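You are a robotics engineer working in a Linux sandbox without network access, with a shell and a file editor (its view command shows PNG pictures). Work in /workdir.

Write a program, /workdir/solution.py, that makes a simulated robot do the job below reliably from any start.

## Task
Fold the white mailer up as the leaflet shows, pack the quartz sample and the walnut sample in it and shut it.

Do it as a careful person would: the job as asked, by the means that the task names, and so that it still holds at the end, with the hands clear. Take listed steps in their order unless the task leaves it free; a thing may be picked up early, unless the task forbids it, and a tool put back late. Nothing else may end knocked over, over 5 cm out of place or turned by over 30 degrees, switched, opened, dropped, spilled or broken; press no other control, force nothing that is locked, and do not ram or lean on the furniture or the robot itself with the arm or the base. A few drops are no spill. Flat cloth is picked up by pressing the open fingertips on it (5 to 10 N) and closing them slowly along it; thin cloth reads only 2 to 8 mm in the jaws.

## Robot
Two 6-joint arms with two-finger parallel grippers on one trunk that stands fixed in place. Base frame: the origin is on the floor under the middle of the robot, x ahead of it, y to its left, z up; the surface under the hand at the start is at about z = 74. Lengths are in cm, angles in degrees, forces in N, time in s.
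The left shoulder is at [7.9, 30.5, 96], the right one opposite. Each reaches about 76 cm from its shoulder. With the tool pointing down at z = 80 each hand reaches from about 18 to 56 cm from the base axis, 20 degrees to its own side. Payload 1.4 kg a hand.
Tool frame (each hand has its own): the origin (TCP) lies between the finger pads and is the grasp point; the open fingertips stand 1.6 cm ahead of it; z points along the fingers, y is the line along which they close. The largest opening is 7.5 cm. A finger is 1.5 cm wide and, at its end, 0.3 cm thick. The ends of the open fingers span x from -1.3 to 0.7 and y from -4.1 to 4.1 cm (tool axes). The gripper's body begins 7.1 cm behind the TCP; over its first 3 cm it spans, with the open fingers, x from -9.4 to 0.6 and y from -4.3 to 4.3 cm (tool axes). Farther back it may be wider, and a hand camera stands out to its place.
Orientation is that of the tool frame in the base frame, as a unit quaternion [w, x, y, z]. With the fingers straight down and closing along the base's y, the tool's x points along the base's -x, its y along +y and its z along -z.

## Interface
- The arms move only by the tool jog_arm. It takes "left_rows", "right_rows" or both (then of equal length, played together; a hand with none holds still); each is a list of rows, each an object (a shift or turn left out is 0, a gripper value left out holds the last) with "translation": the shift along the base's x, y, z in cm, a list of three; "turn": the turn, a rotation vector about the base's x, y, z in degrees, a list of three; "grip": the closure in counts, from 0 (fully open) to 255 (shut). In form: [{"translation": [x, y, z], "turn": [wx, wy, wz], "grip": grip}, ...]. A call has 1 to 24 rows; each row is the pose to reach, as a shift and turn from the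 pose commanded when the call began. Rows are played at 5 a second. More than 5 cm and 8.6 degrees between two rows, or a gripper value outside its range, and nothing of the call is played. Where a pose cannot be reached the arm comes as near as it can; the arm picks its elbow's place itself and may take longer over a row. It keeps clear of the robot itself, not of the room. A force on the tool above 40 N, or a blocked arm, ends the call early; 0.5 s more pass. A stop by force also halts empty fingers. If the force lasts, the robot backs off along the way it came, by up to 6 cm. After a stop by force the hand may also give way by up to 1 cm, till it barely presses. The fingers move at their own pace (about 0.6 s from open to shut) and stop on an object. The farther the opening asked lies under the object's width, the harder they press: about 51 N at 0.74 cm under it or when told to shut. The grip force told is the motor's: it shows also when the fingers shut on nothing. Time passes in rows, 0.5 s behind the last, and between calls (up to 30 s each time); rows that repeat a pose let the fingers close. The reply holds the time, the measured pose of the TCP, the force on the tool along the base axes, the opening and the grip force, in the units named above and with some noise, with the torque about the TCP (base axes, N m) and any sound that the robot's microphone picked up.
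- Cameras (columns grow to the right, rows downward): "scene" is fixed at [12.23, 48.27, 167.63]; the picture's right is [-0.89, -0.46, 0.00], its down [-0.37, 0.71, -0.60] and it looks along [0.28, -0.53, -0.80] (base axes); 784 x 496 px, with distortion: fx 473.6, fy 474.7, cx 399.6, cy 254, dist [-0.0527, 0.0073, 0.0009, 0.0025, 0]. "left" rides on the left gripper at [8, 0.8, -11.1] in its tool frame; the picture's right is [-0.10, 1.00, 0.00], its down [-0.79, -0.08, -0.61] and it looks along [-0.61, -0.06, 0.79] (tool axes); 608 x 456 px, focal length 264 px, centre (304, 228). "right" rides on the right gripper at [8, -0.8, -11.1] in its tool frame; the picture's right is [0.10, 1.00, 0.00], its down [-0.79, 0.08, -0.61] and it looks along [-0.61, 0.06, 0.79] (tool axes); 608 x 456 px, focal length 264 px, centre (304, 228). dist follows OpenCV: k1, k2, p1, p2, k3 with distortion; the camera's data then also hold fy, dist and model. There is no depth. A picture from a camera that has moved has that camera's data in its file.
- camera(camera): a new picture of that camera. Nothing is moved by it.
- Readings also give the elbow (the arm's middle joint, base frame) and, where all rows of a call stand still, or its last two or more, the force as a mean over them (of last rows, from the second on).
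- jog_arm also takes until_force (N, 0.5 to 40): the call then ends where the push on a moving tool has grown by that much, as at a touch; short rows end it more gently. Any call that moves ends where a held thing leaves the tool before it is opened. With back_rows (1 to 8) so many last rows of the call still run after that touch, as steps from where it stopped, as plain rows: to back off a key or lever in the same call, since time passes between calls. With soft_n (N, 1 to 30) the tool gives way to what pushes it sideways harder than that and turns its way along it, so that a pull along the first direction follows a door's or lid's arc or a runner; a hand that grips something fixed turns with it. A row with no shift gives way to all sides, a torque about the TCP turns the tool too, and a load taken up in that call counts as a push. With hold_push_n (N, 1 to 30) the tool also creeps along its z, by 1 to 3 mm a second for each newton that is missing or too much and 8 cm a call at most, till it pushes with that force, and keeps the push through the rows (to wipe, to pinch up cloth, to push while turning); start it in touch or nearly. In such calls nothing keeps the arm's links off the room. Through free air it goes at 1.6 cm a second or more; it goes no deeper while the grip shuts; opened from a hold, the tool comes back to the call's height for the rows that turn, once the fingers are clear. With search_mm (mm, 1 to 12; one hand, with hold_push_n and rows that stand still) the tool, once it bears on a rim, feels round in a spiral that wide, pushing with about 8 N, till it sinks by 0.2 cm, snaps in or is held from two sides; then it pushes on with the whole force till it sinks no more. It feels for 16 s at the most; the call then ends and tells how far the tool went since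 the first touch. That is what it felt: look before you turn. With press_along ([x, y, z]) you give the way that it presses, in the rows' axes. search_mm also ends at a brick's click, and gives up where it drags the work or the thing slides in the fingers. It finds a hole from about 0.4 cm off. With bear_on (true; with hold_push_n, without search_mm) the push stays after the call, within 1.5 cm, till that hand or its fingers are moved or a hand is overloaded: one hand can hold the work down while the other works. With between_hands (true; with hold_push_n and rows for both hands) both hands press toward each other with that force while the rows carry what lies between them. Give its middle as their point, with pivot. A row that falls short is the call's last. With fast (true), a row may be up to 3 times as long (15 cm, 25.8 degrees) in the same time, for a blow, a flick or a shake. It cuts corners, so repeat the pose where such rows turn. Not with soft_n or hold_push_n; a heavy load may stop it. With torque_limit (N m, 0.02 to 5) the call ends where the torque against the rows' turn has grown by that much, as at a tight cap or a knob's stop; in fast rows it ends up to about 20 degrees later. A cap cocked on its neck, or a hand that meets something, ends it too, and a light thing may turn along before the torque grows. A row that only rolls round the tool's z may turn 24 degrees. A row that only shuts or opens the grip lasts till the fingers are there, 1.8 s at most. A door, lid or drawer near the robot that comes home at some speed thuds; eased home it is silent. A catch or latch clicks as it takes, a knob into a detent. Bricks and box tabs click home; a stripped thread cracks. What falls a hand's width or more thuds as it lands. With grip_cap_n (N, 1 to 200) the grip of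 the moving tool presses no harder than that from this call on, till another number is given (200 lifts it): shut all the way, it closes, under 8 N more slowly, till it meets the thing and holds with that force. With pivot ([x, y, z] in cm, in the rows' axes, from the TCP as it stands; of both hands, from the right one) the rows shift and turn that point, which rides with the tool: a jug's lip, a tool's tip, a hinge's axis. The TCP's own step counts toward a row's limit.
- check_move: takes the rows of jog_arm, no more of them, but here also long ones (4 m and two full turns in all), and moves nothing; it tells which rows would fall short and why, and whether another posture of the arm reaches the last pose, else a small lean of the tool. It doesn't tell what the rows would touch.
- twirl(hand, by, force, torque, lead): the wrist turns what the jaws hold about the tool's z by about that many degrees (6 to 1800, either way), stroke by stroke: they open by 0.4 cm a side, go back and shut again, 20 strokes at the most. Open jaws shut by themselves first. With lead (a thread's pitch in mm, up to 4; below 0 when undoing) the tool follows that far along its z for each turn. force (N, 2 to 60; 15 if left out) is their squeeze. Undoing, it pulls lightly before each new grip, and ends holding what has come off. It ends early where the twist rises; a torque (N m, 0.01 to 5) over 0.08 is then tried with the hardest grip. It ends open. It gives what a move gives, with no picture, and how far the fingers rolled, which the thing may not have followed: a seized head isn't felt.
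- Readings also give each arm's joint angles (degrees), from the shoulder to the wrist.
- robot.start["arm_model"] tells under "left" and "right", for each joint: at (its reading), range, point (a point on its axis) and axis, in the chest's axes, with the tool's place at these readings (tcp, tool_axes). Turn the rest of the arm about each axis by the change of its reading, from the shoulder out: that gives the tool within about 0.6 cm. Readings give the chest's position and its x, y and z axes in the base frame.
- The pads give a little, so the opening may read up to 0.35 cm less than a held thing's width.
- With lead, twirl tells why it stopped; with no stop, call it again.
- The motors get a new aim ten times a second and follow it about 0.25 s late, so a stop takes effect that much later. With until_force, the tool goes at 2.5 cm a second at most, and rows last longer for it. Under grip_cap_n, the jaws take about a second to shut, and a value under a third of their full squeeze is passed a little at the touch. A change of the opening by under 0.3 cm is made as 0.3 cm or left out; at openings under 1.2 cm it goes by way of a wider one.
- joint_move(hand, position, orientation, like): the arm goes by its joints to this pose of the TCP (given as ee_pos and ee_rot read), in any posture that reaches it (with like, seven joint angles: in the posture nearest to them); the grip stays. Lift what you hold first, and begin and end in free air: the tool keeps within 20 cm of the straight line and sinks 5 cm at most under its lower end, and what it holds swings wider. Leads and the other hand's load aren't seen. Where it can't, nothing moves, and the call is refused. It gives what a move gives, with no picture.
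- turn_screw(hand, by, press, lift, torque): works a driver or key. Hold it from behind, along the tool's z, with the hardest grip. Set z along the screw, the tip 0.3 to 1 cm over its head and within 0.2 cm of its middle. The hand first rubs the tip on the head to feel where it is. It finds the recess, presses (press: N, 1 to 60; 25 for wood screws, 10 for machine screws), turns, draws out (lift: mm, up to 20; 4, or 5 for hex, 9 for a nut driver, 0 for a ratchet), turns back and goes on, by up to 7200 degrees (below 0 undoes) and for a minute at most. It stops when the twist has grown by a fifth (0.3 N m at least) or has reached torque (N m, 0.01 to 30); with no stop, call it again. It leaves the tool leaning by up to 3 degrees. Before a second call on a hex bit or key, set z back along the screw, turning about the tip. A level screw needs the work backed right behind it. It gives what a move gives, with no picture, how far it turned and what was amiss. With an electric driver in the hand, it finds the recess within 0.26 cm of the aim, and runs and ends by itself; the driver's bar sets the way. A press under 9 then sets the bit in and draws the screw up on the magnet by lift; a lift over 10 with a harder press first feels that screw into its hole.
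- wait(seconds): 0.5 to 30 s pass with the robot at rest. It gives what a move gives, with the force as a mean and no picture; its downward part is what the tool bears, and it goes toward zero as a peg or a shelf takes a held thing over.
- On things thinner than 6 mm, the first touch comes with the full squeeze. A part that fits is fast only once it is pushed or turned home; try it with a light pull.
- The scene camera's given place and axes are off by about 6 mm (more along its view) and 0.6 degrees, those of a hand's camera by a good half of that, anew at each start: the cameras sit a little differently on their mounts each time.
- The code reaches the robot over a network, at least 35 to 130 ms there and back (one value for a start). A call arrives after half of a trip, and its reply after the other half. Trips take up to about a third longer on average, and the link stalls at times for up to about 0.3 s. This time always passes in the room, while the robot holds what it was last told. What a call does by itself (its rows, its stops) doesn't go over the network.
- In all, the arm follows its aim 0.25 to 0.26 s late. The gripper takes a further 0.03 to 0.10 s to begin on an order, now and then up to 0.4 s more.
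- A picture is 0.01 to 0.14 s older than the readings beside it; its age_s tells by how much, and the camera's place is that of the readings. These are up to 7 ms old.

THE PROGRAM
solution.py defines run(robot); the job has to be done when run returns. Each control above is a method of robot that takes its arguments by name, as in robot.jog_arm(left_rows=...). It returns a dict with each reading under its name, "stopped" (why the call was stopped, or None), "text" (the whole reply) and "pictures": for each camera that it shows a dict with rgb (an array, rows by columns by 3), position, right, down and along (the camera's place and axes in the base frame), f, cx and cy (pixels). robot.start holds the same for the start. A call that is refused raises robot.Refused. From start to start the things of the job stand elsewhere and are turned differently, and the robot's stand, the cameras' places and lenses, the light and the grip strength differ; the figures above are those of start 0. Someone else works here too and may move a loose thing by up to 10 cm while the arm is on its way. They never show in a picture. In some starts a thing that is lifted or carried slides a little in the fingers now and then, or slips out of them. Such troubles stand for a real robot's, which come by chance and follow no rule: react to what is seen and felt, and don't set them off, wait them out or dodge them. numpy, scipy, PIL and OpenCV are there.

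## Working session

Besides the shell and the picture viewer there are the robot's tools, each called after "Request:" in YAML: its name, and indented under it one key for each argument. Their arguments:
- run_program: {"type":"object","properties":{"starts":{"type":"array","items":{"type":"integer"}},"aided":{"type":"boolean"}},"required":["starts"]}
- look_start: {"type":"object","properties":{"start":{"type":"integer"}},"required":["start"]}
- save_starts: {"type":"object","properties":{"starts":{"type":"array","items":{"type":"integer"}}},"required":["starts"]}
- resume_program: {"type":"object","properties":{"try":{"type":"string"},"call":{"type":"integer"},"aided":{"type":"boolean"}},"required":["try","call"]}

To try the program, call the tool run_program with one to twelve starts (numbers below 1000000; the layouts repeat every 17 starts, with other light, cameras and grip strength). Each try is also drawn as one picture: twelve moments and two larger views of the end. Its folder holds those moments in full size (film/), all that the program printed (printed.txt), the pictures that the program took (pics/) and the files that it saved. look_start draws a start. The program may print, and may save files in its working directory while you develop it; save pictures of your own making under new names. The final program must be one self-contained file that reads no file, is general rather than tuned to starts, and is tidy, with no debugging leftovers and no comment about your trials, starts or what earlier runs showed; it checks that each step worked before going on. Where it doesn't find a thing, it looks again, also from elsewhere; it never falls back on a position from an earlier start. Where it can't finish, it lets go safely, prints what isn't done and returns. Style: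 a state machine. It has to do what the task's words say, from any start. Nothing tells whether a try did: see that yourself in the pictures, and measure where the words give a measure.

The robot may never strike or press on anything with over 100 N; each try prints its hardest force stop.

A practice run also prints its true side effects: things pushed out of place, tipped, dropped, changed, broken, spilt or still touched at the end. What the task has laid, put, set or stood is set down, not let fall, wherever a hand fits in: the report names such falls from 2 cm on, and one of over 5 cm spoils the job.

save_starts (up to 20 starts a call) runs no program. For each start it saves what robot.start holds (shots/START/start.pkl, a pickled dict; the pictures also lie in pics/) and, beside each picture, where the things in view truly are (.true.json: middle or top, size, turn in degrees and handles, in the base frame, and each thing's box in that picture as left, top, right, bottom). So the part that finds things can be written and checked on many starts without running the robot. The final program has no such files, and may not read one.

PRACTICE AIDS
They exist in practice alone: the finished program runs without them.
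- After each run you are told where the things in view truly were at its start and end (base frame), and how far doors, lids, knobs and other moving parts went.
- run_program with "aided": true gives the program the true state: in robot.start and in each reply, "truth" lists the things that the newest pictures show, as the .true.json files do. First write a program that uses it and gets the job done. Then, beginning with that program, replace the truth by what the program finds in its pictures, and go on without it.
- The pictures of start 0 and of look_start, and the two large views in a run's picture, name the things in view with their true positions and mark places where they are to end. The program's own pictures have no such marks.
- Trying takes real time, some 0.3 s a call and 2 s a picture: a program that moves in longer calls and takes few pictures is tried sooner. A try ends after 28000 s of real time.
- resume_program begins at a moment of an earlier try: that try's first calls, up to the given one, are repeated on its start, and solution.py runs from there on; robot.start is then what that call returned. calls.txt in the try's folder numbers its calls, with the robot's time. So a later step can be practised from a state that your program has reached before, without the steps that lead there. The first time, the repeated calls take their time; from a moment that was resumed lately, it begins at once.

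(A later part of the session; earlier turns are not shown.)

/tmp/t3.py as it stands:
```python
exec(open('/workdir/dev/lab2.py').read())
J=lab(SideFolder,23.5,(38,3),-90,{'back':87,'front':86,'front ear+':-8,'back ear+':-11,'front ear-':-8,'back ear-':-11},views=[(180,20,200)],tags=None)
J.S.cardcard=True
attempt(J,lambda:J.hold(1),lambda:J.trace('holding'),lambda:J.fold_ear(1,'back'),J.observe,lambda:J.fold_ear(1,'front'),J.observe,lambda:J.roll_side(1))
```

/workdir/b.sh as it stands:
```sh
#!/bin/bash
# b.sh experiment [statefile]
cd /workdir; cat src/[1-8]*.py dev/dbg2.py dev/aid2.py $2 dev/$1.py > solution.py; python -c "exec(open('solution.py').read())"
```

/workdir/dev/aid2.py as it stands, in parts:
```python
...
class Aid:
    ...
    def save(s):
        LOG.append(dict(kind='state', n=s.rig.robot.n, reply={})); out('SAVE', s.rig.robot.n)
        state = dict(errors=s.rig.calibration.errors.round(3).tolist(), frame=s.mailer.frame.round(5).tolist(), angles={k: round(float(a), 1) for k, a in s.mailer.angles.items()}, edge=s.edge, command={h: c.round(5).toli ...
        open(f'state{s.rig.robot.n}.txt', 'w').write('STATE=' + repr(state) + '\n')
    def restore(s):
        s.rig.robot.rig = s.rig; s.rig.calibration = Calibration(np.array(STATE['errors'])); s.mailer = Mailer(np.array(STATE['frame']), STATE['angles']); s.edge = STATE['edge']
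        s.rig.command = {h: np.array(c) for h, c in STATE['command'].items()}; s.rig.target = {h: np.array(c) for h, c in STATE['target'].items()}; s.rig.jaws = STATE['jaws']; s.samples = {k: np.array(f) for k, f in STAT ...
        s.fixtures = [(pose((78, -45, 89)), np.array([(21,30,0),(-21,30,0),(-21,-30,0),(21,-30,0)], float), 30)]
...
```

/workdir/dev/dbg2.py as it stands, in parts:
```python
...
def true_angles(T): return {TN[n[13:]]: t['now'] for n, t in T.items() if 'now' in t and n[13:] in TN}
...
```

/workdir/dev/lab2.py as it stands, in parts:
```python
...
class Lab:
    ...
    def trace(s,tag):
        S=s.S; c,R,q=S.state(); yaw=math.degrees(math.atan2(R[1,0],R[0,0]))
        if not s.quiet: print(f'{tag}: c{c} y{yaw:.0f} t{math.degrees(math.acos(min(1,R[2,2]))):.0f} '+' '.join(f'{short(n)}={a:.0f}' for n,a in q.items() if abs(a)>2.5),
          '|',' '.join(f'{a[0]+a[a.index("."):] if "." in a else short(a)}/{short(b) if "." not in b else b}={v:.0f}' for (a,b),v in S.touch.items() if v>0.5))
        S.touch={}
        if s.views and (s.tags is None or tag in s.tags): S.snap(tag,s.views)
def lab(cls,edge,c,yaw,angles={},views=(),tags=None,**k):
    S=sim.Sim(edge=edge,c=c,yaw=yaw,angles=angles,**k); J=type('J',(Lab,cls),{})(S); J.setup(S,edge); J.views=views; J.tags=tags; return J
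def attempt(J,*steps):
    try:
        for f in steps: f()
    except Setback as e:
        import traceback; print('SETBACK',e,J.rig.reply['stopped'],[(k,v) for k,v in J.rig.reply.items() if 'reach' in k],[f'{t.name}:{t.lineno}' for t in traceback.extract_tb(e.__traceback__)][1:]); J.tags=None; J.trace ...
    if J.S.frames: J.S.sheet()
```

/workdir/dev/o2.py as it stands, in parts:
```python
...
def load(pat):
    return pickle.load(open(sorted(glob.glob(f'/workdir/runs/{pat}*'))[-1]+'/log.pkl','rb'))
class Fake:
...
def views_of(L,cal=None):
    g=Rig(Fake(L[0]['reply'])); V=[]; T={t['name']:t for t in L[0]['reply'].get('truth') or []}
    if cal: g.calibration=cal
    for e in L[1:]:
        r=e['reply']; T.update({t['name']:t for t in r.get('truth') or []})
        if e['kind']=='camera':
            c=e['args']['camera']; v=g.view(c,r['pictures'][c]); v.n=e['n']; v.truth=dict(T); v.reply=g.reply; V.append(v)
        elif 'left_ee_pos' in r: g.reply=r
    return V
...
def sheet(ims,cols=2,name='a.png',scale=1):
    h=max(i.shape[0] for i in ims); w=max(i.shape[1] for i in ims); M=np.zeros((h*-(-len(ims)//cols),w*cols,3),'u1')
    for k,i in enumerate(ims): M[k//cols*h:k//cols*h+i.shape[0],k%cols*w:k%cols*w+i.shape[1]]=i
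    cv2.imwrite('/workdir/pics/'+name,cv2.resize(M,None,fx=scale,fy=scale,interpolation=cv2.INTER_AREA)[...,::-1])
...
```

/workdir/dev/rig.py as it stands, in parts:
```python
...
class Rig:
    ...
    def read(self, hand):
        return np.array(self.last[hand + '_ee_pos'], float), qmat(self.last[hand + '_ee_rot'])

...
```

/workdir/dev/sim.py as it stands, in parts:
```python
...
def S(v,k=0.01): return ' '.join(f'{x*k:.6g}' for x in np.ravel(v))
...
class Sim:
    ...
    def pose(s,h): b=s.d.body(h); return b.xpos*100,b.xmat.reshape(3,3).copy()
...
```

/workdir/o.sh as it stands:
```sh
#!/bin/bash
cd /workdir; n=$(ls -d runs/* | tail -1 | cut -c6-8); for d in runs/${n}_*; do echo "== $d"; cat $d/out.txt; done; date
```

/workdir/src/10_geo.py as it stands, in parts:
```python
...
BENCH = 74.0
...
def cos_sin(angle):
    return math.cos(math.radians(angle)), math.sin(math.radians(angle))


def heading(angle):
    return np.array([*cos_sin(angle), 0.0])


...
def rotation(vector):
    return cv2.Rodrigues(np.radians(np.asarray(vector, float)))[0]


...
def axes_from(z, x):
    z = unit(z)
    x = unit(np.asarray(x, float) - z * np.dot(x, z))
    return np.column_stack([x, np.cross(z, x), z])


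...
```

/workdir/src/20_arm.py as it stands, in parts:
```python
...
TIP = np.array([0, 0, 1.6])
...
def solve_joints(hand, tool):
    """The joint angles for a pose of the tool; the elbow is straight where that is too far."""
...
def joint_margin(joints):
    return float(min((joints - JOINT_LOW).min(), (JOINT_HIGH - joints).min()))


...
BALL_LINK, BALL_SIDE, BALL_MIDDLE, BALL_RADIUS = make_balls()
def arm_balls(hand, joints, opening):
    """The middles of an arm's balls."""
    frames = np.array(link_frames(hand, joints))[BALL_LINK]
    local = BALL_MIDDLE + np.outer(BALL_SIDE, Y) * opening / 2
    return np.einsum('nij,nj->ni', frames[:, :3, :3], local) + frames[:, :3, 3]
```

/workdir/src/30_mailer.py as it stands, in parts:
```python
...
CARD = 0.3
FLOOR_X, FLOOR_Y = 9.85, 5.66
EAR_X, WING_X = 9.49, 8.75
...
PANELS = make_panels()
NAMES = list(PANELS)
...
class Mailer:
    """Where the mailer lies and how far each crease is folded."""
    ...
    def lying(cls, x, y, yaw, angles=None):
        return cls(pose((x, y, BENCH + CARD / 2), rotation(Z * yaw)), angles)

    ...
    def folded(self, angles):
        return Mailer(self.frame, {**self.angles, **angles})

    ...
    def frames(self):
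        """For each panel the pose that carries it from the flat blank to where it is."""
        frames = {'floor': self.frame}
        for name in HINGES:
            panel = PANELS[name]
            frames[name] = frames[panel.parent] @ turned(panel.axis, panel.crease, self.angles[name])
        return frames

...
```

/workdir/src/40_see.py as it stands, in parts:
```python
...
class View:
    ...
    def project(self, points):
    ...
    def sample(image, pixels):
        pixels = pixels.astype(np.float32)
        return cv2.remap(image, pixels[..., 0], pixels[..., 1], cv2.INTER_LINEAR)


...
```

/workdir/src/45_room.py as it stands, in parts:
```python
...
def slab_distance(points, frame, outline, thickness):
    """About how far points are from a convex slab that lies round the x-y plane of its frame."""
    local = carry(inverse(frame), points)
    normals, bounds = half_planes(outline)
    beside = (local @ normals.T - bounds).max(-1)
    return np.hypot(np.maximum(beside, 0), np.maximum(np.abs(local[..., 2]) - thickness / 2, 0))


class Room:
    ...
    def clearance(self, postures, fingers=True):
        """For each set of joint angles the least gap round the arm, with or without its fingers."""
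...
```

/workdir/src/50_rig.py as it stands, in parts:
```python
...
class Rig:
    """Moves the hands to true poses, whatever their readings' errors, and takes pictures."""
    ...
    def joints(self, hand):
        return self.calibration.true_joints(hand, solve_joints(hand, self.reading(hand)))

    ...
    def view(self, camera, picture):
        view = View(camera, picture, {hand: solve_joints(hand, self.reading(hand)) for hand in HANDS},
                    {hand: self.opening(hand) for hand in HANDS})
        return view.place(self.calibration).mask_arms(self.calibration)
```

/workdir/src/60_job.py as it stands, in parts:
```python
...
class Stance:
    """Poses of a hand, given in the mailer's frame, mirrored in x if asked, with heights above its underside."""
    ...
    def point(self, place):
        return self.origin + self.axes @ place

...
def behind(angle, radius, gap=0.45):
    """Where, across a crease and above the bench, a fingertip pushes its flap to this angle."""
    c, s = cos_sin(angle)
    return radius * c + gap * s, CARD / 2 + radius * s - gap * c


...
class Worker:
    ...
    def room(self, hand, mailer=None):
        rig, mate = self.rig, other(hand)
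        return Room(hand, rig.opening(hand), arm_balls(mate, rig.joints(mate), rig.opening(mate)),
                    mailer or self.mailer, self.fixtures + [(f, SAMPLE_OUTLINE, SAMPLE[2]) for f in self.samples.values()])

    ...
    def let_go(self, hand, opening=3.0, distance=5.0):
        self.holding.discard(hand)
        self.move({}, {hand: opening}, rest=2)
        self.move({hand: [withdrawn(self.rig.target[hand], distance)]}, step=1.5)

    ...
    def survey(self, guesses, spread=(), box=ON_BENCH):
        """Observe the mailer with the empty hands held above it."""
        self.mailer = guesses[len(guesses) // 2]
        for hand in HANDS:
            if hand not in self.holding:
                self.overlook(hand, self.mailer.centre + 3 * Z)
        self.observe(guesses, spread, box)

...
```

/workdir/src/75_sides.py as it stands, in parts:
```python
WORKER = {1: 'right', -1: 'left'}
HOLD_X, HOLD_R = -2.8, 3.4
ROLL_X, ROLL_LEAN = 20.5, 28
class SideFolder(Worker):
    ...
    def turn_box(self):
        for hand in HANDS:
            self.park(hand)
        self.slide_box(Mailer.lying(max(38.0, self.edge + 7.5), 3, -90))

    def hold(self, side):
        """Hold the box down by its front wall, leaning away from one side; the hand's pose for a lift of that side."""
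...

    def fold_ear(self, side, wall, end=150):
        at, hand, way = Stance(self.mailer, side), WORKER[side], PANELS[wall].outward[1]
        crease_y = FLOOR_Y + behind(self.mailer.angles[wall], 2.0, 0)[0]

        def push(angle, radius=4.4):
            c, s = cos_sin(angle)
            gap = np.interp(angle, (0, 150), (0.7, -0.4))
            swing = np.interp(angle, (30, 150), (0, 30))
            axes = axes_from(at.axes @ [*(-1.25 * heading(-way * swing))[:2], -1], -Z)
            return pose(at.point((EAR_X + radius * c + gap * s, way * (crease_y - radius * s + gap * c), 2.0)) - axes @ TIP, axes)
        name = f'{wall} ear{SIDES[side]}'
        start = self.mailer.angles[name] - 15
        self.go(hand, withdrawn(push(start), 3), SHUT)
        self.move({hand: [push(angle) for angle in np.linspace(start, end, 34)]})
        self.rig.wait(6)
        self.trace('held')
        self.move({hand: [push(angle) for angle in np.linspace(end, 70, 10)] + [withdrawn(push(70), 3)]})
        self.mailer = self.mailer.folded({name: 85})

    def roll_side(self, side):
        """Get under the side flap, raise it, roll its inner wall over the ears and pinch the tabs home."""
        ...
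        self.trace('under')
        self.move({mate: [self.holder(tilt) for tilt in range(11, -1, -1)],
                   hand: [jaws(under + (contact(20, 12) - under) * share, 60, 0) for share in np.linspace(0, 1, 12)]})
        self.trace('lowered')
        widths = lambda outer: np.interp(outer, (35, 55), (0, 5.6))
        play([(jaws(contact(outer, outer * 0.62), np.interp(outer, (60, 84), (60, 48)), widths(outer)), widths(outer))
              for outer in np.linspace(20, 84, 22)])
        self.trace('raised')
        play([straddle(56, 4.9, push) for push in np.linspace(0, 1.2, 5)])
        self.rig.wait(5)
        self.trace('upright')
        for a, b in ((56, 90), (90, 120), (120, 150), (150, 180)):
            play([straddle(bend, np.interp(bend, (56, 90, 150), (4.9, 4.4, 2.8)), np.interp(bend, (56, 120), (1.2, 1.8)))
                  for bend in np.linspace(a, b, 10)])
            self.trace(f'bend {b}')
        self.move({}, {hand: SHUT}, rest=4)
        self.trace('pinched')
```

```bash
cd /workdir; cat > /tmp/t4.py <<'E'
exec(open('/workdir/dev/lab2.py').read())
base={'back':87,'front':88,'front ear+':-8,'back ear+':-11,'front ear-':-8,'back ear-':-11}
def gaps(wall,lean,roll,swing0,swing1,z,other_angle,cx=38):
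    way=PANELS[wall].outward[1]; name=wall+' ear+'; oth=('front' if wall=='back' else 'back')+' ear+'
    res=[];jm=[]
    for angle in np.linspace(-25,150,12):
        m=Mailer.lying(cx,3,-90,{**base,name:angle,oth:other_angle}); at=Stance(m)
        c,s=cos_sin(angle); swing=np.interp(angle,(20,150),(swing0,swing1)); gap=np.interp(angle,(0,150),(.7,0.3))
        zt=at.axes@[*(-math.tan(math.radians(lean))*heading(-way*swing))[:2],-1]
        axes=axes_from(zt,-Z)@rotation(Z*roll)
        tool=pose(at.point((EAR_X+4.4*c+gap*s,way*(5.75-4.4*s+gap*c),z))-axes@TIP,axes)
        j=solve_joints('right',tool); jm.append(joint_margin(j)); b=arm_balls('right',j,0)
        far=(BALL_LINK<6)|(BALL_MIDDLE[:,2]<-2)
        g=[(b[:,2]-BENCH-0.3-BALL_RADIUS).min()]
        for n,f in m.frames().items():
            d=slab_distance(b,f,PANELS[n].outline,CARD)-BALL_RADIUS
            g.append((d[far].min()+0.5) if n==name else d.min())
        res.append(min(g))
    return min(res),min(jm),(at.axes.T@axes[:,0]).round(1)
for wall,oa in (('back',-8),('back',88),('front',-11),('front',88)):
    R=[]
    for p in itertools.product((50,58,66),range(-120,121,30),(-10,5,20),(0,15,30,45),(2.2,)):
        g,jm,cam=gaps(wall,*p,oa)
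        if jm>5: R.append((round(g,2),round(jm),p,cam))
    print(wall,oa); [print('  ',r) for r in sorted(R,key=lambda r:-r[0])[:5]]
E
time python /tmp/t4.py
```

```text
back -8
   (np.float64(1.35), 27, (58, 90, -10, 45, 2.2), array([-0.7, -0.7, -0. ]))
   (np.float64(1.28), 27, (58, 90, 5, 45, 2.2), array([-0.7, -0.7, -0. ]))
   (np.float64(1.13), 9, (66, 90, -10, 45, 2.2), array([-0.7, -0.7, -0. ]))
   (np.float64(1.08), 9, (66, 90, 5, 45, 2.2), array([-0.7, -0.7, -0. ]))
   (np.float64(1.04), 25, (50, 120, -10, 30, 2.2), array([-0.7, -0.6,  0.4]))
back 88
   (np.float64(0.52), 22, (66, 90, -10, 30, 2.2), array([-0.5, -0.9, -0. ]))
   (np.float64(0.38), 23, (66, 90, 5, 30, 2.2), array([-0.5, -0.9, -0. ]))
   (np.float64(0.25), 22, (66, 90, 20, 30, 2.2), array([-0.5, -0.9, -0. ]))
   (np.float64(0.15), 30, (58, 90, -10, 30, 2.2), array([-0.5, -0.9, -0. ]))
   (np.float64(0.15), 31, (58, 90, 5, 30, 2.2), array([-0.5, -0.9, -0. ]))
front -11
   (np.float64(0.39), 21, (50, 0, -10, 15, 2.2), array([ 0.6,  0.2, -0.8]))
   (np.float64(0.39), 32, (50, 0, 5, 15, 2.2), array([ 0.6,  0.2, -0.8]))
   (np.float64(0.3), 28, (50, 120, -10, 0, 2.2), array([-0.3, -0.9,  0.4]))
   (np.float64(0.23), 21, (50, 0, -10, 0, 2.2), array([ 0.6, -0. , -0.8]))
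   (np.float64(0.23), 32, (50, 0, 5, 0, 2.2), array([ 0.6, -0. , -0.8]))
front 88
   (np.float64(0.39), 21, (50, 0, -10, 15, 2.2), array([ 0.6,  0.2, -0.8]))
   (np.float64(0.3), 32, (50, 0, 5, 15, 2.2), array([ 0.6,  0.2, -0.8]))
   (np.float64(0.23), 21, (50, 0, -10, 0, 2.2), array([ 0.6, -0. , -0.8]))
   (np.float64(0.23), 32, (50, 0, 5, 0, 2.2), array([ 0.6, -0. , -0.8]))
   (np.float64(0.23), 22, (50, 0, 20, 0, 2.2), array([ 0.6, -0. , -0.8]))
real	0m27.772s
user	0m27.031s
sys	0m0.094s
```

```bash
cd /workdir; python - <<'E'
s=open('/tmp/t4.py').read()
s=s[:s.index("for wall,oa in")]+'''
R=[]
for p in itertools.product((30,40,50,56),(-30,-15,0,15,60,90),(-10,),(-5,5,15),(2.5,3.5)):
    g,jm,cam=gaps('front',*p,88)
    if jm>5: R.append((round(float(g),2),round(jm),p,cam))
[print('  ',r) for r in sorted(R,key=lambda r:-r[0])[:10]]
'''
open('/tmp/t4.py','w').write(s)
E
python /tmp/t4.py
```

```text
   (0.99, 21, (50, 0, -10, 5, 3.5), array([ 0.6,  0.1, -0.8]))
   (0.93, 30, (40, 15, -10, 5, 3.5), array([ 0.8, -0.2, -0.6]))
   (0.88, 27, (40, 0, -10, 5, 3.5), array([ 0.8,  0.1, -0.6]))
   (0.87, 24, (50, 15, -10, 5, 3.5), array([ 0.6, -0.2, -0.7]))
   (0.87, 21, (56, 15, -10, 5, 3.5), array([ 0.6, -0.2, -0.8]))
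   (0.86, 19, (50, -15, -10, 15, 3.5), array([ 0.5,  0.4, -0.7]))
   (0.85, 25, (40, -15, -10, 5, 3.5), array([ 0.7,  0.3, -0.6]))
   (0.85, 18, (56, 0, -10, 5, 3.5), array([ 0.6,  0. , -0.8]))
   (0.84, 32, (30, -15, -10, 5, 3.5), array([ 0.8,  0.3, -0.5]))
   (0.83, 16, (56, -15, -10, 5, 3.5), array([ 0.5,  0.3, -0.8]))
```

```bash
cd /workdir; python - <<'E'
s=open('src/75_sides.py').read()
i=s.index('    def fold_ear'); j=s.index("        name = f'{wall} ear")
s=s[:i]+'''    def fold_ear(self, side, wall, end=150):
        """Push an ear round from the side, the back one from under the lid's wing."""
        at, hand, way = Stance(self.mailer, side), WORKER[side], PANELS[wall].outward[1]
        lean, height, last_swing, camera = {'back': (58, 2.2, -42, -at.axes[:, 1]), 'front': (45, 3.3, 8, -Z)}[wall]
        crease_y = FLOOR_Y + behind(self.mailer.angles[wall], height, 0)[0]

        def push(angle):
            (c, s), gap = cos_sin(angle), np.interp(angle, (0, 150), (0.7, -0.3))
            back = at.axes @ heading(np.interp(angle, (20, 150), (10 * way, last_swing)))
            back = back * cos_sin(lean)[1] + Z * cos_sin(lean)[0]
            axes = axes_from(-back, camera if wall == 'front' else np.cross(back, Z) * side)
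            tip = (EAR_X + EAR_R * c + gap * s, way * (crease_y - EAR_R * s + gap * c), height)
            return pose(at.point(tip) - axes @ TIP, axes)
'''+s[j:]
s=s.replace("HOLD_X, HOLD_R = -2.8, 3.4","HOLD_X, HOLD_R, EAR_R = -2.8, 3.4, 4.3")
open('src/75_sides.py','w').write(s)
E
python /tmp/t3.py
```

```text
holding: c[38.2  3.  74.2] y-90 t0 front=88 back=87 be+=-3 be-=-3 | l.f+0/front=20 l.f-0/front=26 l.f-1/front=1 l.f+1/front=12
held: c[38.3  3.  74.2] y-89 t0 front=88 back=86 be+=152 | l.f+0/front=22 l.f+1/front=16 l.f-0/front=26 r.f-0/be+=15 be+/o+=8 floor/be+=8
seen: c[38.3  3.  74.2] y-89 t0 front=88 back=87 be+=88 | l.f+0/front=22 l.f+1/front=15 l.f-0/front=26 r.f-0/be+=5
held: c[38.3  3.  74.2] y-89 t0 front=88 back=87 fe+=151 be+=88 | l.f+0/front=26 l.f+1/front=17 l.f-0/front=26 r.f-0/fe+=8 r.f+0/fe+=14
seen: c[38.3  3.  74.2] y-89 t0 front=88 back=87 fe+=88 be+=88 | l.f+0/front=24 l.f+1/front=16 l.f-0/front=26 r.f+0/fe+=6 r.f-0/fe+=1
tilted: c[38.1  3.5 76.2] y-89 t8 front=88 back=88 fe+=88 be+=88 r-=6 | l.f+0/front=22 l.f+1/front=16 l.f-0/front=26 fe-/o-=5 be-/o-=7
under: c[38.1  3.5 76.1] y-90 t8 front=88 back=87 fe+=88 be+=88 r-=5 | l.f+0/front=20 l.f+1/front=17 l.f-0/front=26 fe-/o-=1 be-/o-=6
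lowered: c[38.2  2.8 74.2] y-90 t0 front=88 back=87 fe+=88 be+=88 o+=17 r+=13 i+=12 | l.f+0/front=24 l.f+1/front=20 l.f-0/front=26 be-/o-=4 fe-/o-=1 r.f+0/i+=2
raised: c[38.2  2.8 74.2] y-90 t0 front=88 back=87 fe+=88 be+=88 o+=79 r+=35 i+=29 | l.f+0/front=23 l.f+1/front=17 l.f-0/front=30 r.f+0/i+=5 r.f-0/i+=3
upright: c[38.4  3.5 74.2] y-88 t0 front=88 back=87 fe+=90 be+=90 o+=91 r+=31 i+=27 | l.f+0/front=27 l.f+1/front=13 l.f-0/front=26 r.f+0/i+=4 fe+/o+=11 be+/o+=8 r.f-0/o+=30 l.f-1/front=2
bend 90: c[38.4  3.5 74.2] y-88 t0 front=88 back=87 fe+=90 be+=90 o+=91 r+=49 i+=41 | l.f+0/front=27 l.f-0/front=26 r.f+0/i+=4 r.f-0/o+=20 fe+/o+=8 be+/o+=6 l.f+1/front=5
bend 120: c[38.4  3.5 74.2] y-88 t0 front=88 back=87 fe+=90 be+=90 o+=91 r+=63 i+=54 | l.f+0/front=28 l.f+1/front=4 l.f-0/front=26 r.f+0/i+=8 r.f-0/o+=18 fe+/o+=6 be+/o+=5
bend 150: c[38.4  3.5 74.2] y-88 t0 front=88 back=87 fe+=90 be+=90 o+=91 r+=78 i+=66 | l.f+0/front=28 l.f-0/front=26 r.f+0/i+=10 r.f-0/o+=16 fe+/o+=5 be+/o+=5 l.f+1/front=12
bend 180: c[38.4  3.5 74.2] y-88 t0 front=88 back=87 fe+=90 be+=90 o+=91 r+=87 i+=89 | l.f+0/front=27 l.f-0/front=26 r.f+0/i+=19 r.f-0/o+=12 fe+/o+=10 be+/o+=6 l.f+1/front=13 r.f-1/o+=12 floor/i+=18
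pinched: c[38.4  3.5 74.2] y-89 t0 front=88 back=87 fe+=90 be+=90 o+=91 r+=87 i+=93 | l.f+0/front=26 l.f-0/front=27 r.f+0/i+=22 r.f-0/o+=15 r.f-1/o+=15 fe+/o+=11 be+/o+=10 fe+/i+=5 be+/i+=5 l.f+1/front=7 floor/i+=8
```

```bash
cd /workdir; sed -i 's/np.linspace(0, 1.2, 5)/np.linspace(0, 0.8, 4)/; s/(56, 120), (1.2, 1.8))/(56, 120), (0.8, 1.3))/' src/75_sides.py
cat > dev/c7.py <<'E'
class Exp(SideFolder, WallFolder, Dragger, Packer): pass
def main(robot):
    J = type('J', (Aid, Exp), {})(robot); J.restore()
    J.turn_box(); J.hold(1); J.trace('holding')
    J.fold_ear(1, 'back'); J.fold_ear(1, 'front'); J.survey([J.mailer], ['front ear+', 'back ear+']); J.save()
    J.roll_side(1); J.let_go('right', 3.0, 7); J.trace('let go')
    J.survey([J.mailer.folded({'outer+': 90, 'rim+': 90, 'inner+': 90})]); J.save()
E
./b.sh c7 runs/031_start16/state33.txt
```

```text
(no output)
```

Request:
resume_program:
  try: "031_start16"
  call: 202
  aided: true

```text
start 16: the program ran to its end; ended at 488 s after 35 calls; force stops 0; side effects: sample mailer front is still touched; picture: runs/032_start16/film.png
truly, at the start (base frame, cm): white mailer middle [49.9, -3.8, 74.1], turned 6.0 degrees; quartz sample middle [33.2, 24.8, 74.9], turned -59.0 degrees; white mailer inside top [49.9, -3.4, 74.3], turned 6.0 degrees; walnut sample middle [42.0, -31.1, 74.9], turned 116.0 degrees; white mailer tuck flap middle [47.1, 21.8, 74.1], turned to -0.0 degrees (shut 90.0, open 0.0); white mailer left lid wing middle [37.0, 12.4, 74.1], turned to 0.0 degrees (shut 90.0, open 0.0); white mailer lid middle [48.0, 13.6, 74.1], turned to -0.0 degrees (shut 90.0, open 0.0)
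truly, at the end (base frame, cm): white mailer middle [38.4, 3.0, 74.2], turned -90.0 degrees; quartz sample middle [32.6, 50.1, 74.9], turned 0.0 degrees; white mailer inside top [38.8, 3.0, 74.3], turned -90.0 degrees; walnut sample middle [33.4, -49.3, 74.9], turned 180.0 degrees; white mailer front wall middle [32.6, 3.0, 77.3], turned to 88.1 degrees (shut 90.0, open 0.0); white mailer left front ear middle [32.2, 15.0, 77.2], turned to -8.2 degrees (shut 90.0, open 0.0); white mailer right lid wing middle [46.1, -8.0, 85.8], turned to 1.3 degrees (shut 90.0, open 0.0); white mailer left outer wall middle [38.3, 16.0, 74.2], turned to 0.1 degrees (shut 90.0, open 0.0); white mailer back wall middle [44.6, 3.0, 77.3], turned to 80.0 degrees (shut 90.0, open 0.0); white mailer left wall top middle [38.3, 19.5, 74.2], turned to 0.1 degrees (shut 90.0, open 0.0); white mailer left back ear middle [44.9, 15.0, 77.0], turned to -10.9 degrees (shut 90.0, open 0.0); white mailer lid middle [46.1, 3.1, 85.8], turned to -0.4 degrees (shut 90.0, open 0.0); white mailer right front ear middle [32.3, -9.0, 77.2], turned to -8.2 degrees (shut 90.0, open 0.0); white mailer tuck flap middle [47.6, 3.1, 93.9], turned to 0.1 degrees (shut 90.0, open 0.0); white mailer left lid wing middle [46.0, 14.1, 85.8], turned to 0.3 degrees (shut 90.0, open 0.0); white mailer left inner wall middle [38.3, 22.9, 74.2], turned to -0.0 degrees (shut 90.0, open 0.0)
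truly, parts that move: white mailer tuck flap turns from 90 (shut) to 0 (open) degrees: -0 at the start, -0 to 0.1 on the way, 0.1 at the end; white mailer left lid wing turns from 90 (shut) to 0 (open) degrees: 0 at the start, 0 to 0.3 on the way, 0.3 at the end; white mailer lid turns from 90 (shut) to 0 (open) degrees: -0 at the start, -0.4 to -0 on the way, -0.4 at the end; white mailer front wall turns from 90 (shut) to 0 (open) degrees: 23 at the start, 22.9 to 146 on the way, 88.1 at the end; white mailer back wall turns from 90 (shut) to 0 (open) degrees: 86.5 at the start, 80 to 96.4 on the way, 80 at the end; white mailer left front ear turns from 90 (shut) to 0 (open) degrees: 0.1 at the start, -21.7 to 0.1 on the way, -8.2 at the end; white mailer left back ear turns from 90 (shut) to 0 (open) degrees: -10.9 at the start, -10.9 to -10.9 on the way, -10.9 at the end; white mailer right front ear turns from 90 (shut) to 0 (open) degrees: 0.1 at the start, -21.7 to 0.1 on the way, -8.2 at the end
```

```bash
cd /workdir; ./o.sh
```

```text
== runs/032_start16
      seen [39.1 4.1 74.2] y-105.5 front=83 back=80 lid=3 be+=-2 w+=3 be-=-2 ['63/90', '48/98', '94/140']
[15 t=456] seen: [39.4, 4.1, 74.2] y-105.0 t0 back=81 front=84 be-=-11? be+=-11 fe+=-8 fe-=-8
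      seen [38 2.8 74.2] y-89.9 front=82 back=78 lid=3 be+=-2 w+=3 be-=-2 ['53/77', '79/107', '114/151']
[26 t=474] seen: [38.3, 3.0, 74.1] y-90.0 t0 back=80? front=83 be-=-11 be+=-11 fe+=-8 fe-=-8
[32 t=484] holding: [38.4, 3.0, 74.2] y-90.0 t0 back=80 front=88 be-=-11 be+=-11? fe+=-8 fe-=-8 | l s[-0 0 -0.5] F[-4 5 17] o0.23 | r s[0.2 -0 0.2] F[1 0 1] o0.0
FAIL Setback('the right hand finds no clear way') ['fold_ear:1279', 'go:853']
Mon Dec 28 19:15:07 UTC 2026
```

```bash
cd /workdir; cat > /tmp/t5.py <<'E'
exec(open('/workdir/dev/o2.py').read())
for r in sys.argv[1:]:
  L=load(r)
  for e in L:
    T={t['name']:t for t in e['reply'].get('truth') or []}; a=true_angles(T)
    if e['kind'] not in('camera','state'): print(r,e['n'],e['kind'],e['reply'].get('time_s'),{k:a.get(k) for k in('back','front','lid')},T.get('white mailer',{}).get('yaw'),e['reply'].get('left_ee_pos'),e['reply'].get('right_ee_pos'))
E
python /tmp/t5.py 031 032
```

```text
031 0 start 343.0 {'back': 86.5, 'front': 23.0, 'lid': -0.2} -180.0 [42.35, 20.08, 75.87] [42.68, 1.31, 80.49]
031 1 jog_arm 348.3 {'back': 86.3, 'front': 23.0, 'lid': -0.2} -180.0 [42.36, 20.04, 75.87] [41.33, -3.86, 93.77]
031 2 jog_arm 350.3 {'back': 86.3, 'front': 22.9, 'lid': -0.2} -180.0 [42.36, 20.04, 75.87] [40.76, -1.92, 94.51]
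031 6 jog_arm 354.9 {'back': 84.2, 'front': 105.1, 'lid': -0.1} 180.0 [42.73, 13.98, 79.04] [40.78, -1.92, 94.53]
031 7 wait 361.5 {'back': 84.2, 'front': 105.3, 'lid': -0.1} 180.0 [42.75, 13.97, 79.04] [40.78, -1.92, 94.54]
031 8 jog_arm 363.6 {'back': 84.0, 'front': 61.4, 'lid': -0.1} 180.0 [42.69, 17.79, 78.42] [40.78, -1.91, 94.54]
031 9 jog_arm 365.0 {'back': 84.0, 'front': 60.4, 'lid': -0.1} 180.0 [42.63, 17.8, 78.35] [40.79, -1.91, 94.54]
031 10 jog_arm 366.4 {'back': 84.0, 'front': 60.4, 'lid': -0.1} 180.0 [42.3, 20.22, 82.37] [40.79, -1.91, 94.54]
031 11 jog_arm 370.0 {'back': 84.0, 'front': 60.4, 'lid': -0.1} 180.0 [41.23, 19.79, 96.04] [40.79, -1.91, 94.54]
031 12 jog_arm 371.0 {'back': 84.0, 'front': 60.4, 'lid': -0.1} 180.0 [41.23, 19.78, 96.04] [41.38, -1.85, 94.59]
031 16 jog_arm 376.8 {'back': 84.0, 'front': 60.4, 'lid': -0.1} 180.0 [41.21, 19.79, 96.04] [42.3, -4.17, 86.25]
031 17 jog_arm 378.8 {'back': 84.0, 'front': 60.4, 'lid': -0.1} 180.0 [41.21, 19.79, 96.04] [43.71, 0.93, 77.65]
031 18 jog_arm 382.3 {'back': 84.0, 'front': 60.4, 'lid': -0.1} 180.0 [43.51, 20.78, 83.01] [43.68, 0.98, 77.64]
031 19 jog_arm 383.7 {'back': 84.0, 'front': 60.4, 'lid': -0.1} 180.0 [43.56, 18.71, 79.65] [43.55, 2.31, 77.05]
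031 20 jog_arm 385.2 {'back': 83.8, 'front': 58.0, 'lid': -0.1} 180.0 [43.59, 18.69, 79.64] [43.54, 2.34, 77.03]
031 21 jog_arm 387.4 {'back': 84.0, 'front': 99.9, 'lid': -0.1} 180.0 [43.68, 14.16, 80.7] [43.48, 2.62, 76.73]
031 22 jog_arm 389.2 {'back': 84.1, 'front': 94.1, 'lid': -0.1} 180.0 [43.6, 12.11, 80.38] [43.5, 2.61, 76.71]
031 23 jog_arm 392.4 {'back': 85.9, 'front': 91.4, 'lid': -0.1} 180.0 [43.39, 13.85, 81.45] [43.56, 2.59, 76.66]
031 24 jog_arm 395.4 {'back': 94.9, 'front': 140.6, 'lid': -0.1} 180.0 [43.38, 10.37, 79.43] [43.73, 2.9, 76.42]
031 25 wait 403.0 {'back': 96.4, 'front': 146.0, 'lid': -0.1} 180.0 [43.41, 10.19, 79.18] [43.74, 2.92, 76.41]
031 26 jog_arm 405.9 {'back': 87.6, 'front': 85.7, 'lid': -0.0} 180.0 [43.58, 15.94, 81.52] [43.53, 2.66, 76.34]
031 27 jog_arm 406.9 {'back': 86.5, 'front': 85.7, 'lid': -0.0} 180.0 [43.42, 19.21, 85.02] [43.75, -1.64, 79.06]
031 28 jog_arm 410.5 {'back': 86.5, 'front': 85.7, 'lid': -0.0} 180.0 [41.05, 19.13, 96.01] [43.75, -1.65, 79.07]
031 29 jog_arm 416.0 {'back': 86.5, 'front': 85.7, 'lid': -0.0} 180.0 [41.04, 19.13, 96.02] [43.45, -4.14, 97.92]
031 30 jog_arm 418.1 {'back': 86.5, 'front': 85.7, 'lid': -0.0} 180.0 [41.04, 19.14, 96.02] [41.23, -2.68, 94.47]
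032 0 start 418.3 {'back': 86.5, 'front': 85.7, 'lid': -0.0} 180.0 [41.05, 19.12, 96.01] [41.21, -2.67, 94.52]
032 1 jog_arm 423.4 {'back': 86.5, 'front': 85.7, 'lid': -0.0} 180.0 [30.28, 40.94, 94.64] [41.21, -2.65, 94.52]
032 2 jog_arm 425.3 {'back': 86.5, 'front': 85.7, 'lid': -0.0} 180.0 [26.02, 44.08, 94.04] [41.21, -2.65, 94.52]
032 3 jog_arm 429.7 {'back': None, 'front': 85.7, 'lid': -0.0} 180.0 [26.04, 44.09, 94.05] [26.43, -43.75, 93.99]
032 4 jog_arm 434.2 {'back': 86.5, 'front': 85.7, 'lid': -0.0} 180.0 [44.13, 15.56, 83.8] [26.4, -43.74, 93.99]
032 5 jog_arm 435.6 {'back': 86.5, 'front': 85.7, 'lid': -0.0} 180.0 [44.01, 15.68, 79.47] [26.4, -43.74, 93.99]
032 6 jog_arm 437.2 {'back': 85.7, 'front': 85.8, 'lid': -0.0} -180.0 [43.92, 15.58, 79.35] [26.4, -43.74, 93.99]
032 7 jog_arm 441.3 {'back': 80.6, 'front': 83.9, 'lid': -0.4} -105.0 [34.35, 8.22, 79.33] [26.4, -43.73, 93.99]
032 8 jog_arm 442.7 {'back': 80.6, 'front': 83.9, 'lid': -0.4} -105.0 [34.09, 8.34, 79.18] [26.39, -43.73, 93.99]
032 9 jog_arm 444.0 {'back': 80.6, 'front': 83.9, 'lid': -0.4} -105.0 [33.52, 8.36, 84.27] [26.39, -43.73, 93.99]
032 10 jog_arm 449.1 {'back': 80.6, 'front': 83.9, 'lid': -0.4} -105.0 [34.8, 12.93, 92.89] [26.39, -43.73, 93.99]
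032 11 jog_arm 451.4 {'back': 80.6, 'front': 83.9, 'lid': -0.4} -105.0 [38.37, 13.73, 96.26] [26.39, -43.73, 93.99]
032 12 jog_arm 455.9 {'back': 80.6, 'front': 83.9, 'lid': -0.4} -105.0 [38.36, 13.72, 96.23] [38.41, -8.1, 94.46]
032 16 jog_arm 459.7 {'back': 80.6, 'front': 83.9, 'lid': -0.4} -105.0 [34.02, 9.34, 83.53] [38.41, -8.1, 94.46]
032 17 jog_arm 461.1 {'back': 80.6, 'front': 83.9, 'lid': -0.4} -105.0 [34.03, 9.23, 79.25] [38.42, -8.1, 94.46]
032 18 jog_arm 462.7 {'back': 80.6, 'front': 83.1, 'lid': -0.4} -105.0 [34.0, 9.13, 79.25] [38.42, -8.1, 94.46]
032 19 jog_arm 467.4 {'back': 80.1, 'front': 82.9, 'lid': -0.4} -90.0 [31.77, 6.41, 79.34] [38.42, -8.1, 94.45]
032 20 jog_arm 468.8 {'back': 80.1, 'front': 82.9, 'lid': -0.4} -90.0 [31.71, 6.37, 79.34] [38.42, -8.09, 94.45]
032 21 jog_arm 470.1 {'back': 80.1, 'front': 82.9, 'lid': -0.4} -90.0 [31.14, 8.12, 83.89] [38.43, -8.09, 94.45]
032 22 jog_arm 472.8 {'back': 80.1, 'front': 82.9, 'lid': -0.4} -90.0 [37.84, 12.48, 96.13] [38.43, -8.09, 94.45]
032 23 jog_arm 473.8 {'back': None, 'front': 82.9, 'lid': -0.4} -90.0 [37.88, 12.53, 96.12] [37.89, -9.21, 94.26]
032 27 jog_arm 477.2 {'back': 80.1, 'front': 82.9, 'lid': -0.4} -90.0 [31.74, 6.68, 83.35] [37.88, -9.22, 94.26]
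032 28 jog_arm 478.5 {'back': 80.1, 'front': 82.9, 'lid': -0.4} -90.0 [31.71, 6.6, 79.02] [37.88, -9.22, 94.26]
032 29 jog_arm 480.1 {'back': 80.1, 'front': 82.1, 'lid': -0.4} -90.0 [31.69, 6.62, 78.97] [37.88, -9.22, 94.26]
032 30 jog_arm 481.2 {'back': 80.0, 'front': 87.0, 'lid': -0.4} -90.0 [32.3, 6.75, 79.06] [37.87, -9.22, 94.26]
032 31 jog_arm 482.4 {'back': 80.0, 'front': 87.5, 'lid': -0.4} -90.0 [32.25, 6.68, 78.89] [37.87, -9.22, 94.26]
032 32 jog_arm 483.6 {'back': 80.0, 'front': 88.1, 'lid': -0.4} -90.0 [32.22, 6.6, 78.85] [37.87, -9.23, 94.26]
```

```bash
cd /workdir
cat > /tmp/t3.py <<'E'
exec(open('/workdir/dev/lab2.py').read())
J=lab(SideFolder,23.5,(38,3),-90,{'back':78,'lid':3,'wing+':3,'front':83,'front ear+':-1,'back ear+':-2,'front ear-':-8,'back ear-':-11},views=[(180,20,200)],tags=None)
J.fixtures = [(pose((78, -45, 89)), np.array([(21,30,0),(-21,30,0),(-21,-30,0),(21,-30,0)], float), 30)]
J.samples={'w':pose((33.4,-49.3,74.9))}
J.survey(); J.hold(1)
go=J.go
def g(hand,tool,o=None):
    j=solve_joints(hand,tool); r=J.room(hand); print(j,joint_margin(j),r.clearance([j,J.rig.joints(hand)]))
    b=arm_balls(hand,j,0)
    for k,sl in enumerate(r.slabs):
        d=slab_distance(b,*sl)-BALL_RADIUS
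        if d.min()<2.5: print('  ',k,(['leaf','w']+NAMES)[k],d.min().round(1),BALL_LINK[d.argmin()],BALL_MIDDLE[d.argmin()],b[d.argmin()])
    go(hand,tool,o)
J.go=g
attempt(J,lambda:J.fold_ear(1,'back'))
E
python /tmp/t3.py
```

```text
seen: c[38.   3.  74.2] y-90 t0 front=83 back=77 lid=3 w+=3 fe-=-3 be-=-4 | 
[  3.2  67.6  49.1  74.1  57.4 -12.7] 27.747136299427055 [-3.5  5.1]
   0 leaf -3.5 3 [-6.   0.   7.4] [ 59.4 -27.   86.3]
   8 back ear+ 1.7 6 [0.  0.1 1.1] [ 46.5 -13.2  78.2]
SETBACK the right hand finds no clear way None [] ['<lambda>:15', 'fold_ear:84', 'g:13', 'go:92']
failed: c[38.4  2.9 74.2] y-90 t0 front=88 back=77 lid=3 w+=3 | l.f+0/front=22 l.f-0/front=26 l.f+1/front=12
```

```bash
cd /workdir; cat > /tmp/t6.py <<'E'
exec(open('/workdir/dev/o2.py').read())
ims=[]
for n in range(17):
    st=pickle.load(open(f'shots/{n}/start.pkl','rb')); g=Rig(Fake(st)); v=g.view('scene',st['pictures']['scene'])
    xs,ys=np.meshgrid(np.arange(90,35,-0.25),np.arange(5,-65,-0.25),indexing='ij')
    P=np.dstack([xs,ys,xs*0+74]); im=v.sample(v.rgb,v.project(P)[0]).copy()
    for x in (50,60,70): im[int((90-x)*4),::3]=(255,0,0)
    for y in (-15,-30,-45): im[::3,int((5-y)*4)]=(0,0,255)
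    cv2.putText(im,str(n),(4,14),0,.5,(255,0,255),2); ims.append(im)
sheet(ims,5)
E
python /tmp/t6.py
```

```text
(no output)
```

View /workdir/pics/a.png

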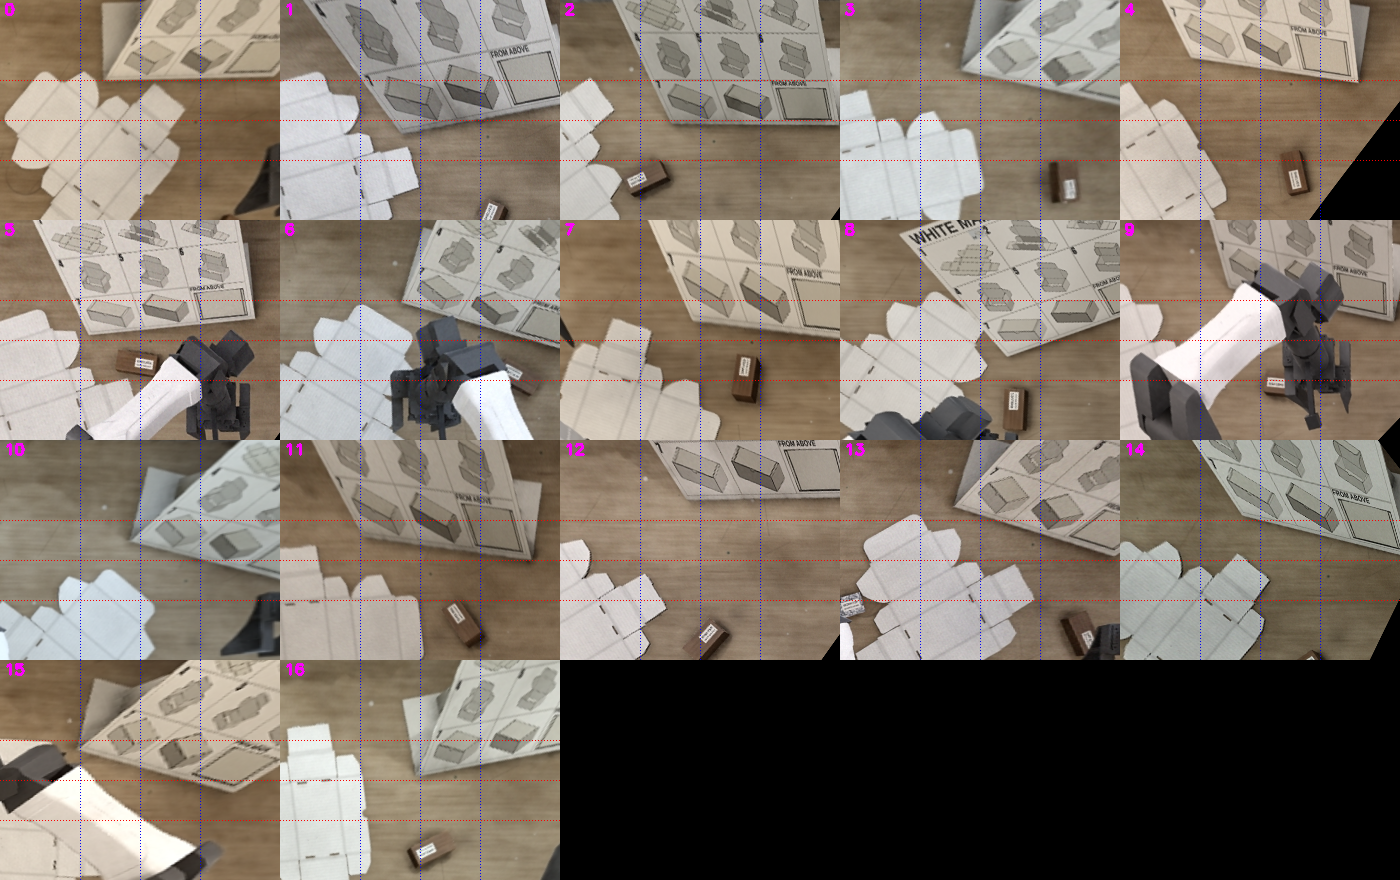

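```bash
cd /workdir; python - <<'E'
s=open('src/75_sides.py').read()
s=s.replace("lean, height, last_swing, camera = {'back': (58, 2.2, -42, -at.axes[:, 1]), 'front': (45, 3.3, 8, -Z)}[wall]","lean, height, swing = {'back': (58, 2.2, (-15, -42)), 'front': (45, 3.3, (-10, 8))}[wall]")
s=s.replace("(10 * way, last_swing)","swing").replace("camera if wall == 'front'","-Z if wall == 'front'")
s=s.replace("Mailer.lying(max(38.0, self.edge + 7.5), 3, -90)","Mailer.lying(max(37.0, self.edge + 7.5), 4, -90)")
open('src/75_sides.py','w').write(s)
E
sed -i "s/attempt(J,lambda:J.fold_ear(1,'back'))/attempt(J,lambda:J.fold_ear(1,'back'),lambda:J.fold_ear(1,'front'),J.survey,lambda:J.roll_side(1))/" /tmp/t3.py; python /tmp/t3.py
python - <<'E'
s=open('/workdir/dev/c7.py').read()
s=s.replace("J.turn_box(); J.hold(1)","J.turn_box(); J.save(); J.hold(1)")
open('/workdir/dev/c7.py','w').write(s)
E
```

```text
seen: c[38.   3.  74.2] y-90 t0 front=83 back=77 lid=3 w+=3 fe-=-3 be-=-4 | 
[ 1.5 46.6 95.8 13.2 54.4 29.2] 33.6067324654668 [0.2 5.1]
   0 leaf 2.4 3 [-6.   0.   7.4] [ 51.1 -28.8  89.9]
   8 back ear+ 1.0 6 [0.  0.1 1.1] [ 45.2 -13.2  78.2]
held: c[37.8  5.1 74.2] y-79 t0 front=91 back=63 fe+=27 be+=114 w+=3 | l.f+0/front=28 l.f-0/front=27 l.f+1/front=15 r.f-0/be+=48 l.f-1/front=25 r.f+0/be+=16 r.body/fe+=27 r.f-2/fe+=18
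[ 19.7   6.5 136.6  10.6  37.9 -51.1] 24.443088485778844 [1.9 3.2]
   7 front ear+ 1.8 6 [ 0.  -0.1  1.1] [ 29.8 -12.9  79.7]
held: c[37.7  3.7 74.2] y-89 t0 front=89 back=72 lid=3 fe+=147 be+=65 w+=3 | l.f+0/front=28 l.f-0/front=27 l.f-1/front=25 r.body/fe+=11 r.f-2/fe+=16 r.f-0/be+=7 l.f+1/front=15 r.f-0/fe+=5 r.f+0/fe+=7
[ 37.4  25.7  62.9  82.2  11.9 -51.6] 19.566131873887272 [4.9 3.7]
seen: c[37.7  3.6 74.2] y-89 t0 front=89 back=72 lid=3 fe+=85 be+=65 w+=3 | l.f+0/front=24 l.f+1/front=17 l.f-0/front=26 r.f+0/fe+=6 r.f-0/fe+=2
[-16.1  42.1 125.4 -15.1  60.2  15.8] 27.821197090686 [1.  4.9]
tilted: c[37.9  3.8 76.6] y-89 t9 front=89 back=73 lid=3 fe+=85 be+=65 w+=3 r-=7 | l.f+0/front=26 l.f+1/front=17 l.f-0/front=26
under: c[37.9  3.8 76.5] y-90 t9 front=88 back=72 lid=3 fe+=85 be+=65 w+=3 r-=6 | l.f+0/front=25 l.f+1/front=8 l.f-0/front=26
lowered: c[38.1  3.1 74.3] y-90 t1 front=88 back=72 lid=3 fe+=85 be+=65 o+=20 r+=12 i+=11 w+=3 r-=3 | l.f+0/front=21 l.f+1/front=17 l.f-0/front=26 r.f+1/i+=1 r.f+0/i+=1
raised: c[38.1  3.3 74.2] y-90 t1 front=88 back=68 fe+=88 be+=84 o+=79 r+=35 i+=31 w+=3 r-=3 | l.f+0/front=22 l.f+1/front=20 l.f-0/front=26 r.f+0/i+=5 r.f-0/i+=1 r.f-0/o+=6
upright: c[38.2  4.  74.2] y-88 t0 front=88 back=70 fe+=90 be+=93 o+=91 r+=26 i+=27 w+=3 r-=3 | l.f+0/front=26 l.f+1/front=6 l.f-0/front=26 r.f+0/i+=6 r.f-0/o+=25 l.f-1/front=7
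bend 90: c[38.2  4.1 74.2] y-88 t0 front=88 back=70 fe+=90 be+=96 o+=91 r+=43 i+=44 w+=3 r-=3 | l.f+0/front=26 l.f-0/front=26 r.f+0/i+=4 r.f-0/o+=18 l.f-1/front=6 l.f+1/front=1
bend 120: c[38.2  4.1 74.2] y-88 t0 front=88 back=71 fe+=90 be+=96 o+=91 r+=43 i+=70 w+=3 r-=3 | l.f+0/front=26 l.f-0/front=26 r.f+0/i+=9 r.f-0/o+=17
SETBACK a move was cut short force [] ['<lambda>:15', 'roll_side:131', 'play:113', 'move:99']
failed: c[38.2  4.1 74.2] y-88 t0 front=88 back=71 fe+=89 be+=89 o+=89 r+=31 i+=97 w+=3 r-=3 | l.f+0/front=28 l.f-0/front=27 l.f-1/front=6 r.f+0/i+=27 r.f-0/o+=32 l.f+1/front=5
```

```bash
cd /workdir; cat > /tmp/t3.py <<'E'
exec(open('/workdir/dev/lab2.py').read())
J=lab(SideFolder,23.5,(37,4),-90,{'back':80,'front':83,'front ear+':-8,'back ear+':-11,'front ear-':-8,'back ear-':-11},views=[(-90,60,150),(-100,10,150)],tags=None)
J.S.cardcard=True
J.survey(); J.hold(1); J.S.frames=[]
mv=J.move
def m(paths,jaws=None,**k):
    p=paths.get('right',[])
    if len(p)==34:
        for i in range(0,34,6): mv({'right':p[i:i+6]}); J.trace(str(i))
    else: mv(paths,jaws,**k)
J.move=m
attempt(J,lambda:J.fold_ear(1,'back'))
E
python /tmp/t3.py
```

```text
seen: c[37.   4.  74.2] y-90 t0 front=83 back=79 fe+=-3 be+=-4 fe-=-3 be-=-4 | 
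0: c[37.4  3.9 74.2] y-90 t0 front=88 back=82 be+=13 | l.f+0/front=23 l.f-0/front=26 l.f-1/front=1 l.f+1/front=12 r.f+0/be+=1
6: c[37.4  3.9 74.2] y-90 t0 front=88 back=85 be+=38 | l.f+0/front=19 l.f+1/front=11 l.f-0/front=26 r.f+0/be+=2 r.f-0/be+=4
12: c[37.4  3.9 74.2] y-90 t0 front=88 back=88 be+=70 | l.f+0/front=19 l.f+1/front=11 l.f-0/front=26 r.f-0/be+=3
18: c[37.4  3.9 74.2] y-90 t0 front=88 back=88 be+=103 | l.f+0/front=19 l.f+1/front=11 l.f-0/front=26 r.f-0/be+=4
24: c[37.4  3.9 74.2] y-90 t0 front=88 back=86 be+=137 | l.f+0/front=19 l.f+1/front=11 l.f-0/front=26 r.f-0/be+=7
30: c[37.5  4.  74.2] y-89 t0 front=88 back=79 be+=153 | l.f+0/front=25 l.f+1/front=15 l.f-0/front=25 r.f-0/be+=15 l.f-1/front=7
held: c[37.5  4.  74.2] y-89 t0 front=88 back=79 be+=152 | l.f+0/front=24 l.f+1/front=15 l.f-0/front=25 r.f-0/be+=6
```

```bash
cd /workdir; sed -i "s/(37,4),-90,{'back':80,'front':83,'front ear+':-8,'back ear+':-11/(38,3),-90,{'back':78,'lid':3,'wing+':3,'front':83,'front ear+':-1,'back ear+':-2/" /tmp/t3.py; python /tmp/t3.py
```

```text
seen: c[38.   3.  74.2] y-90 t0 front=83 back=77 lid=3 w+=3 fe-=-3 be-=-4 | 
0: c[38.3  3.  74.2] y-89 t0 front=88 back=74 lid=3 be+=-13 w+=3 | l.f+0/front=25 l.f-0/front=26 l.f+1/front=15 r.f-0/be+=30 l.f-1/front=4
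6: c[38.2  3.2 74.2] y-88 t0 front=89 back=77 lid=3 be+=-5 w+=3 | l.f+0/front=26 l.f+1/front=15 l.f-0/front=27 r.f-0/be+=24
12: c[37.8  3.8 74.2] y-85 t0 front=91 back=79 lid=3 w+=3 | l.f+0/front=27 l.f+1/front=2 l.f-0/front=28 r.f-0/be+=45 be+/o+=1 l.f-1/front=14
18: c[38.   5.  74.2] y-80 t0 front=90 back=92 lid=4 be+=80 w+=3 | l.f+0/front=27 l.f-0/front=14 l.f-1/front=19 r.f-0/be+=48 fe+/o+=1 r.f+0/be+=15
24: c[38.   5.  74.2] y-80 t0 front=90 back=86 lid=3 fe+=-6 be+=99 w+=3 | l.f+0/front=26 l.f-0/front=9 l.f-1/front=19 r.f-0/be+=18 be+/o+=6 floor/be+=5 r.f-2/fe+=23 r.body/fe+=23
SETBACK a move was cut short force [] ['<lambda>:12', 'fold_ear:85', 'm:9', 'move:99']
failed: c[38.   5.  74.2] y-80 t0 front=90 back=84 lid=3 fe+=-4 be+=98 w+=3 | l.f+0/front=26 l.f-0/front=9 l.f-1/front=18 r.body/fe+=33 r.f-0/be+=12 r.f-2/fe+=1
```

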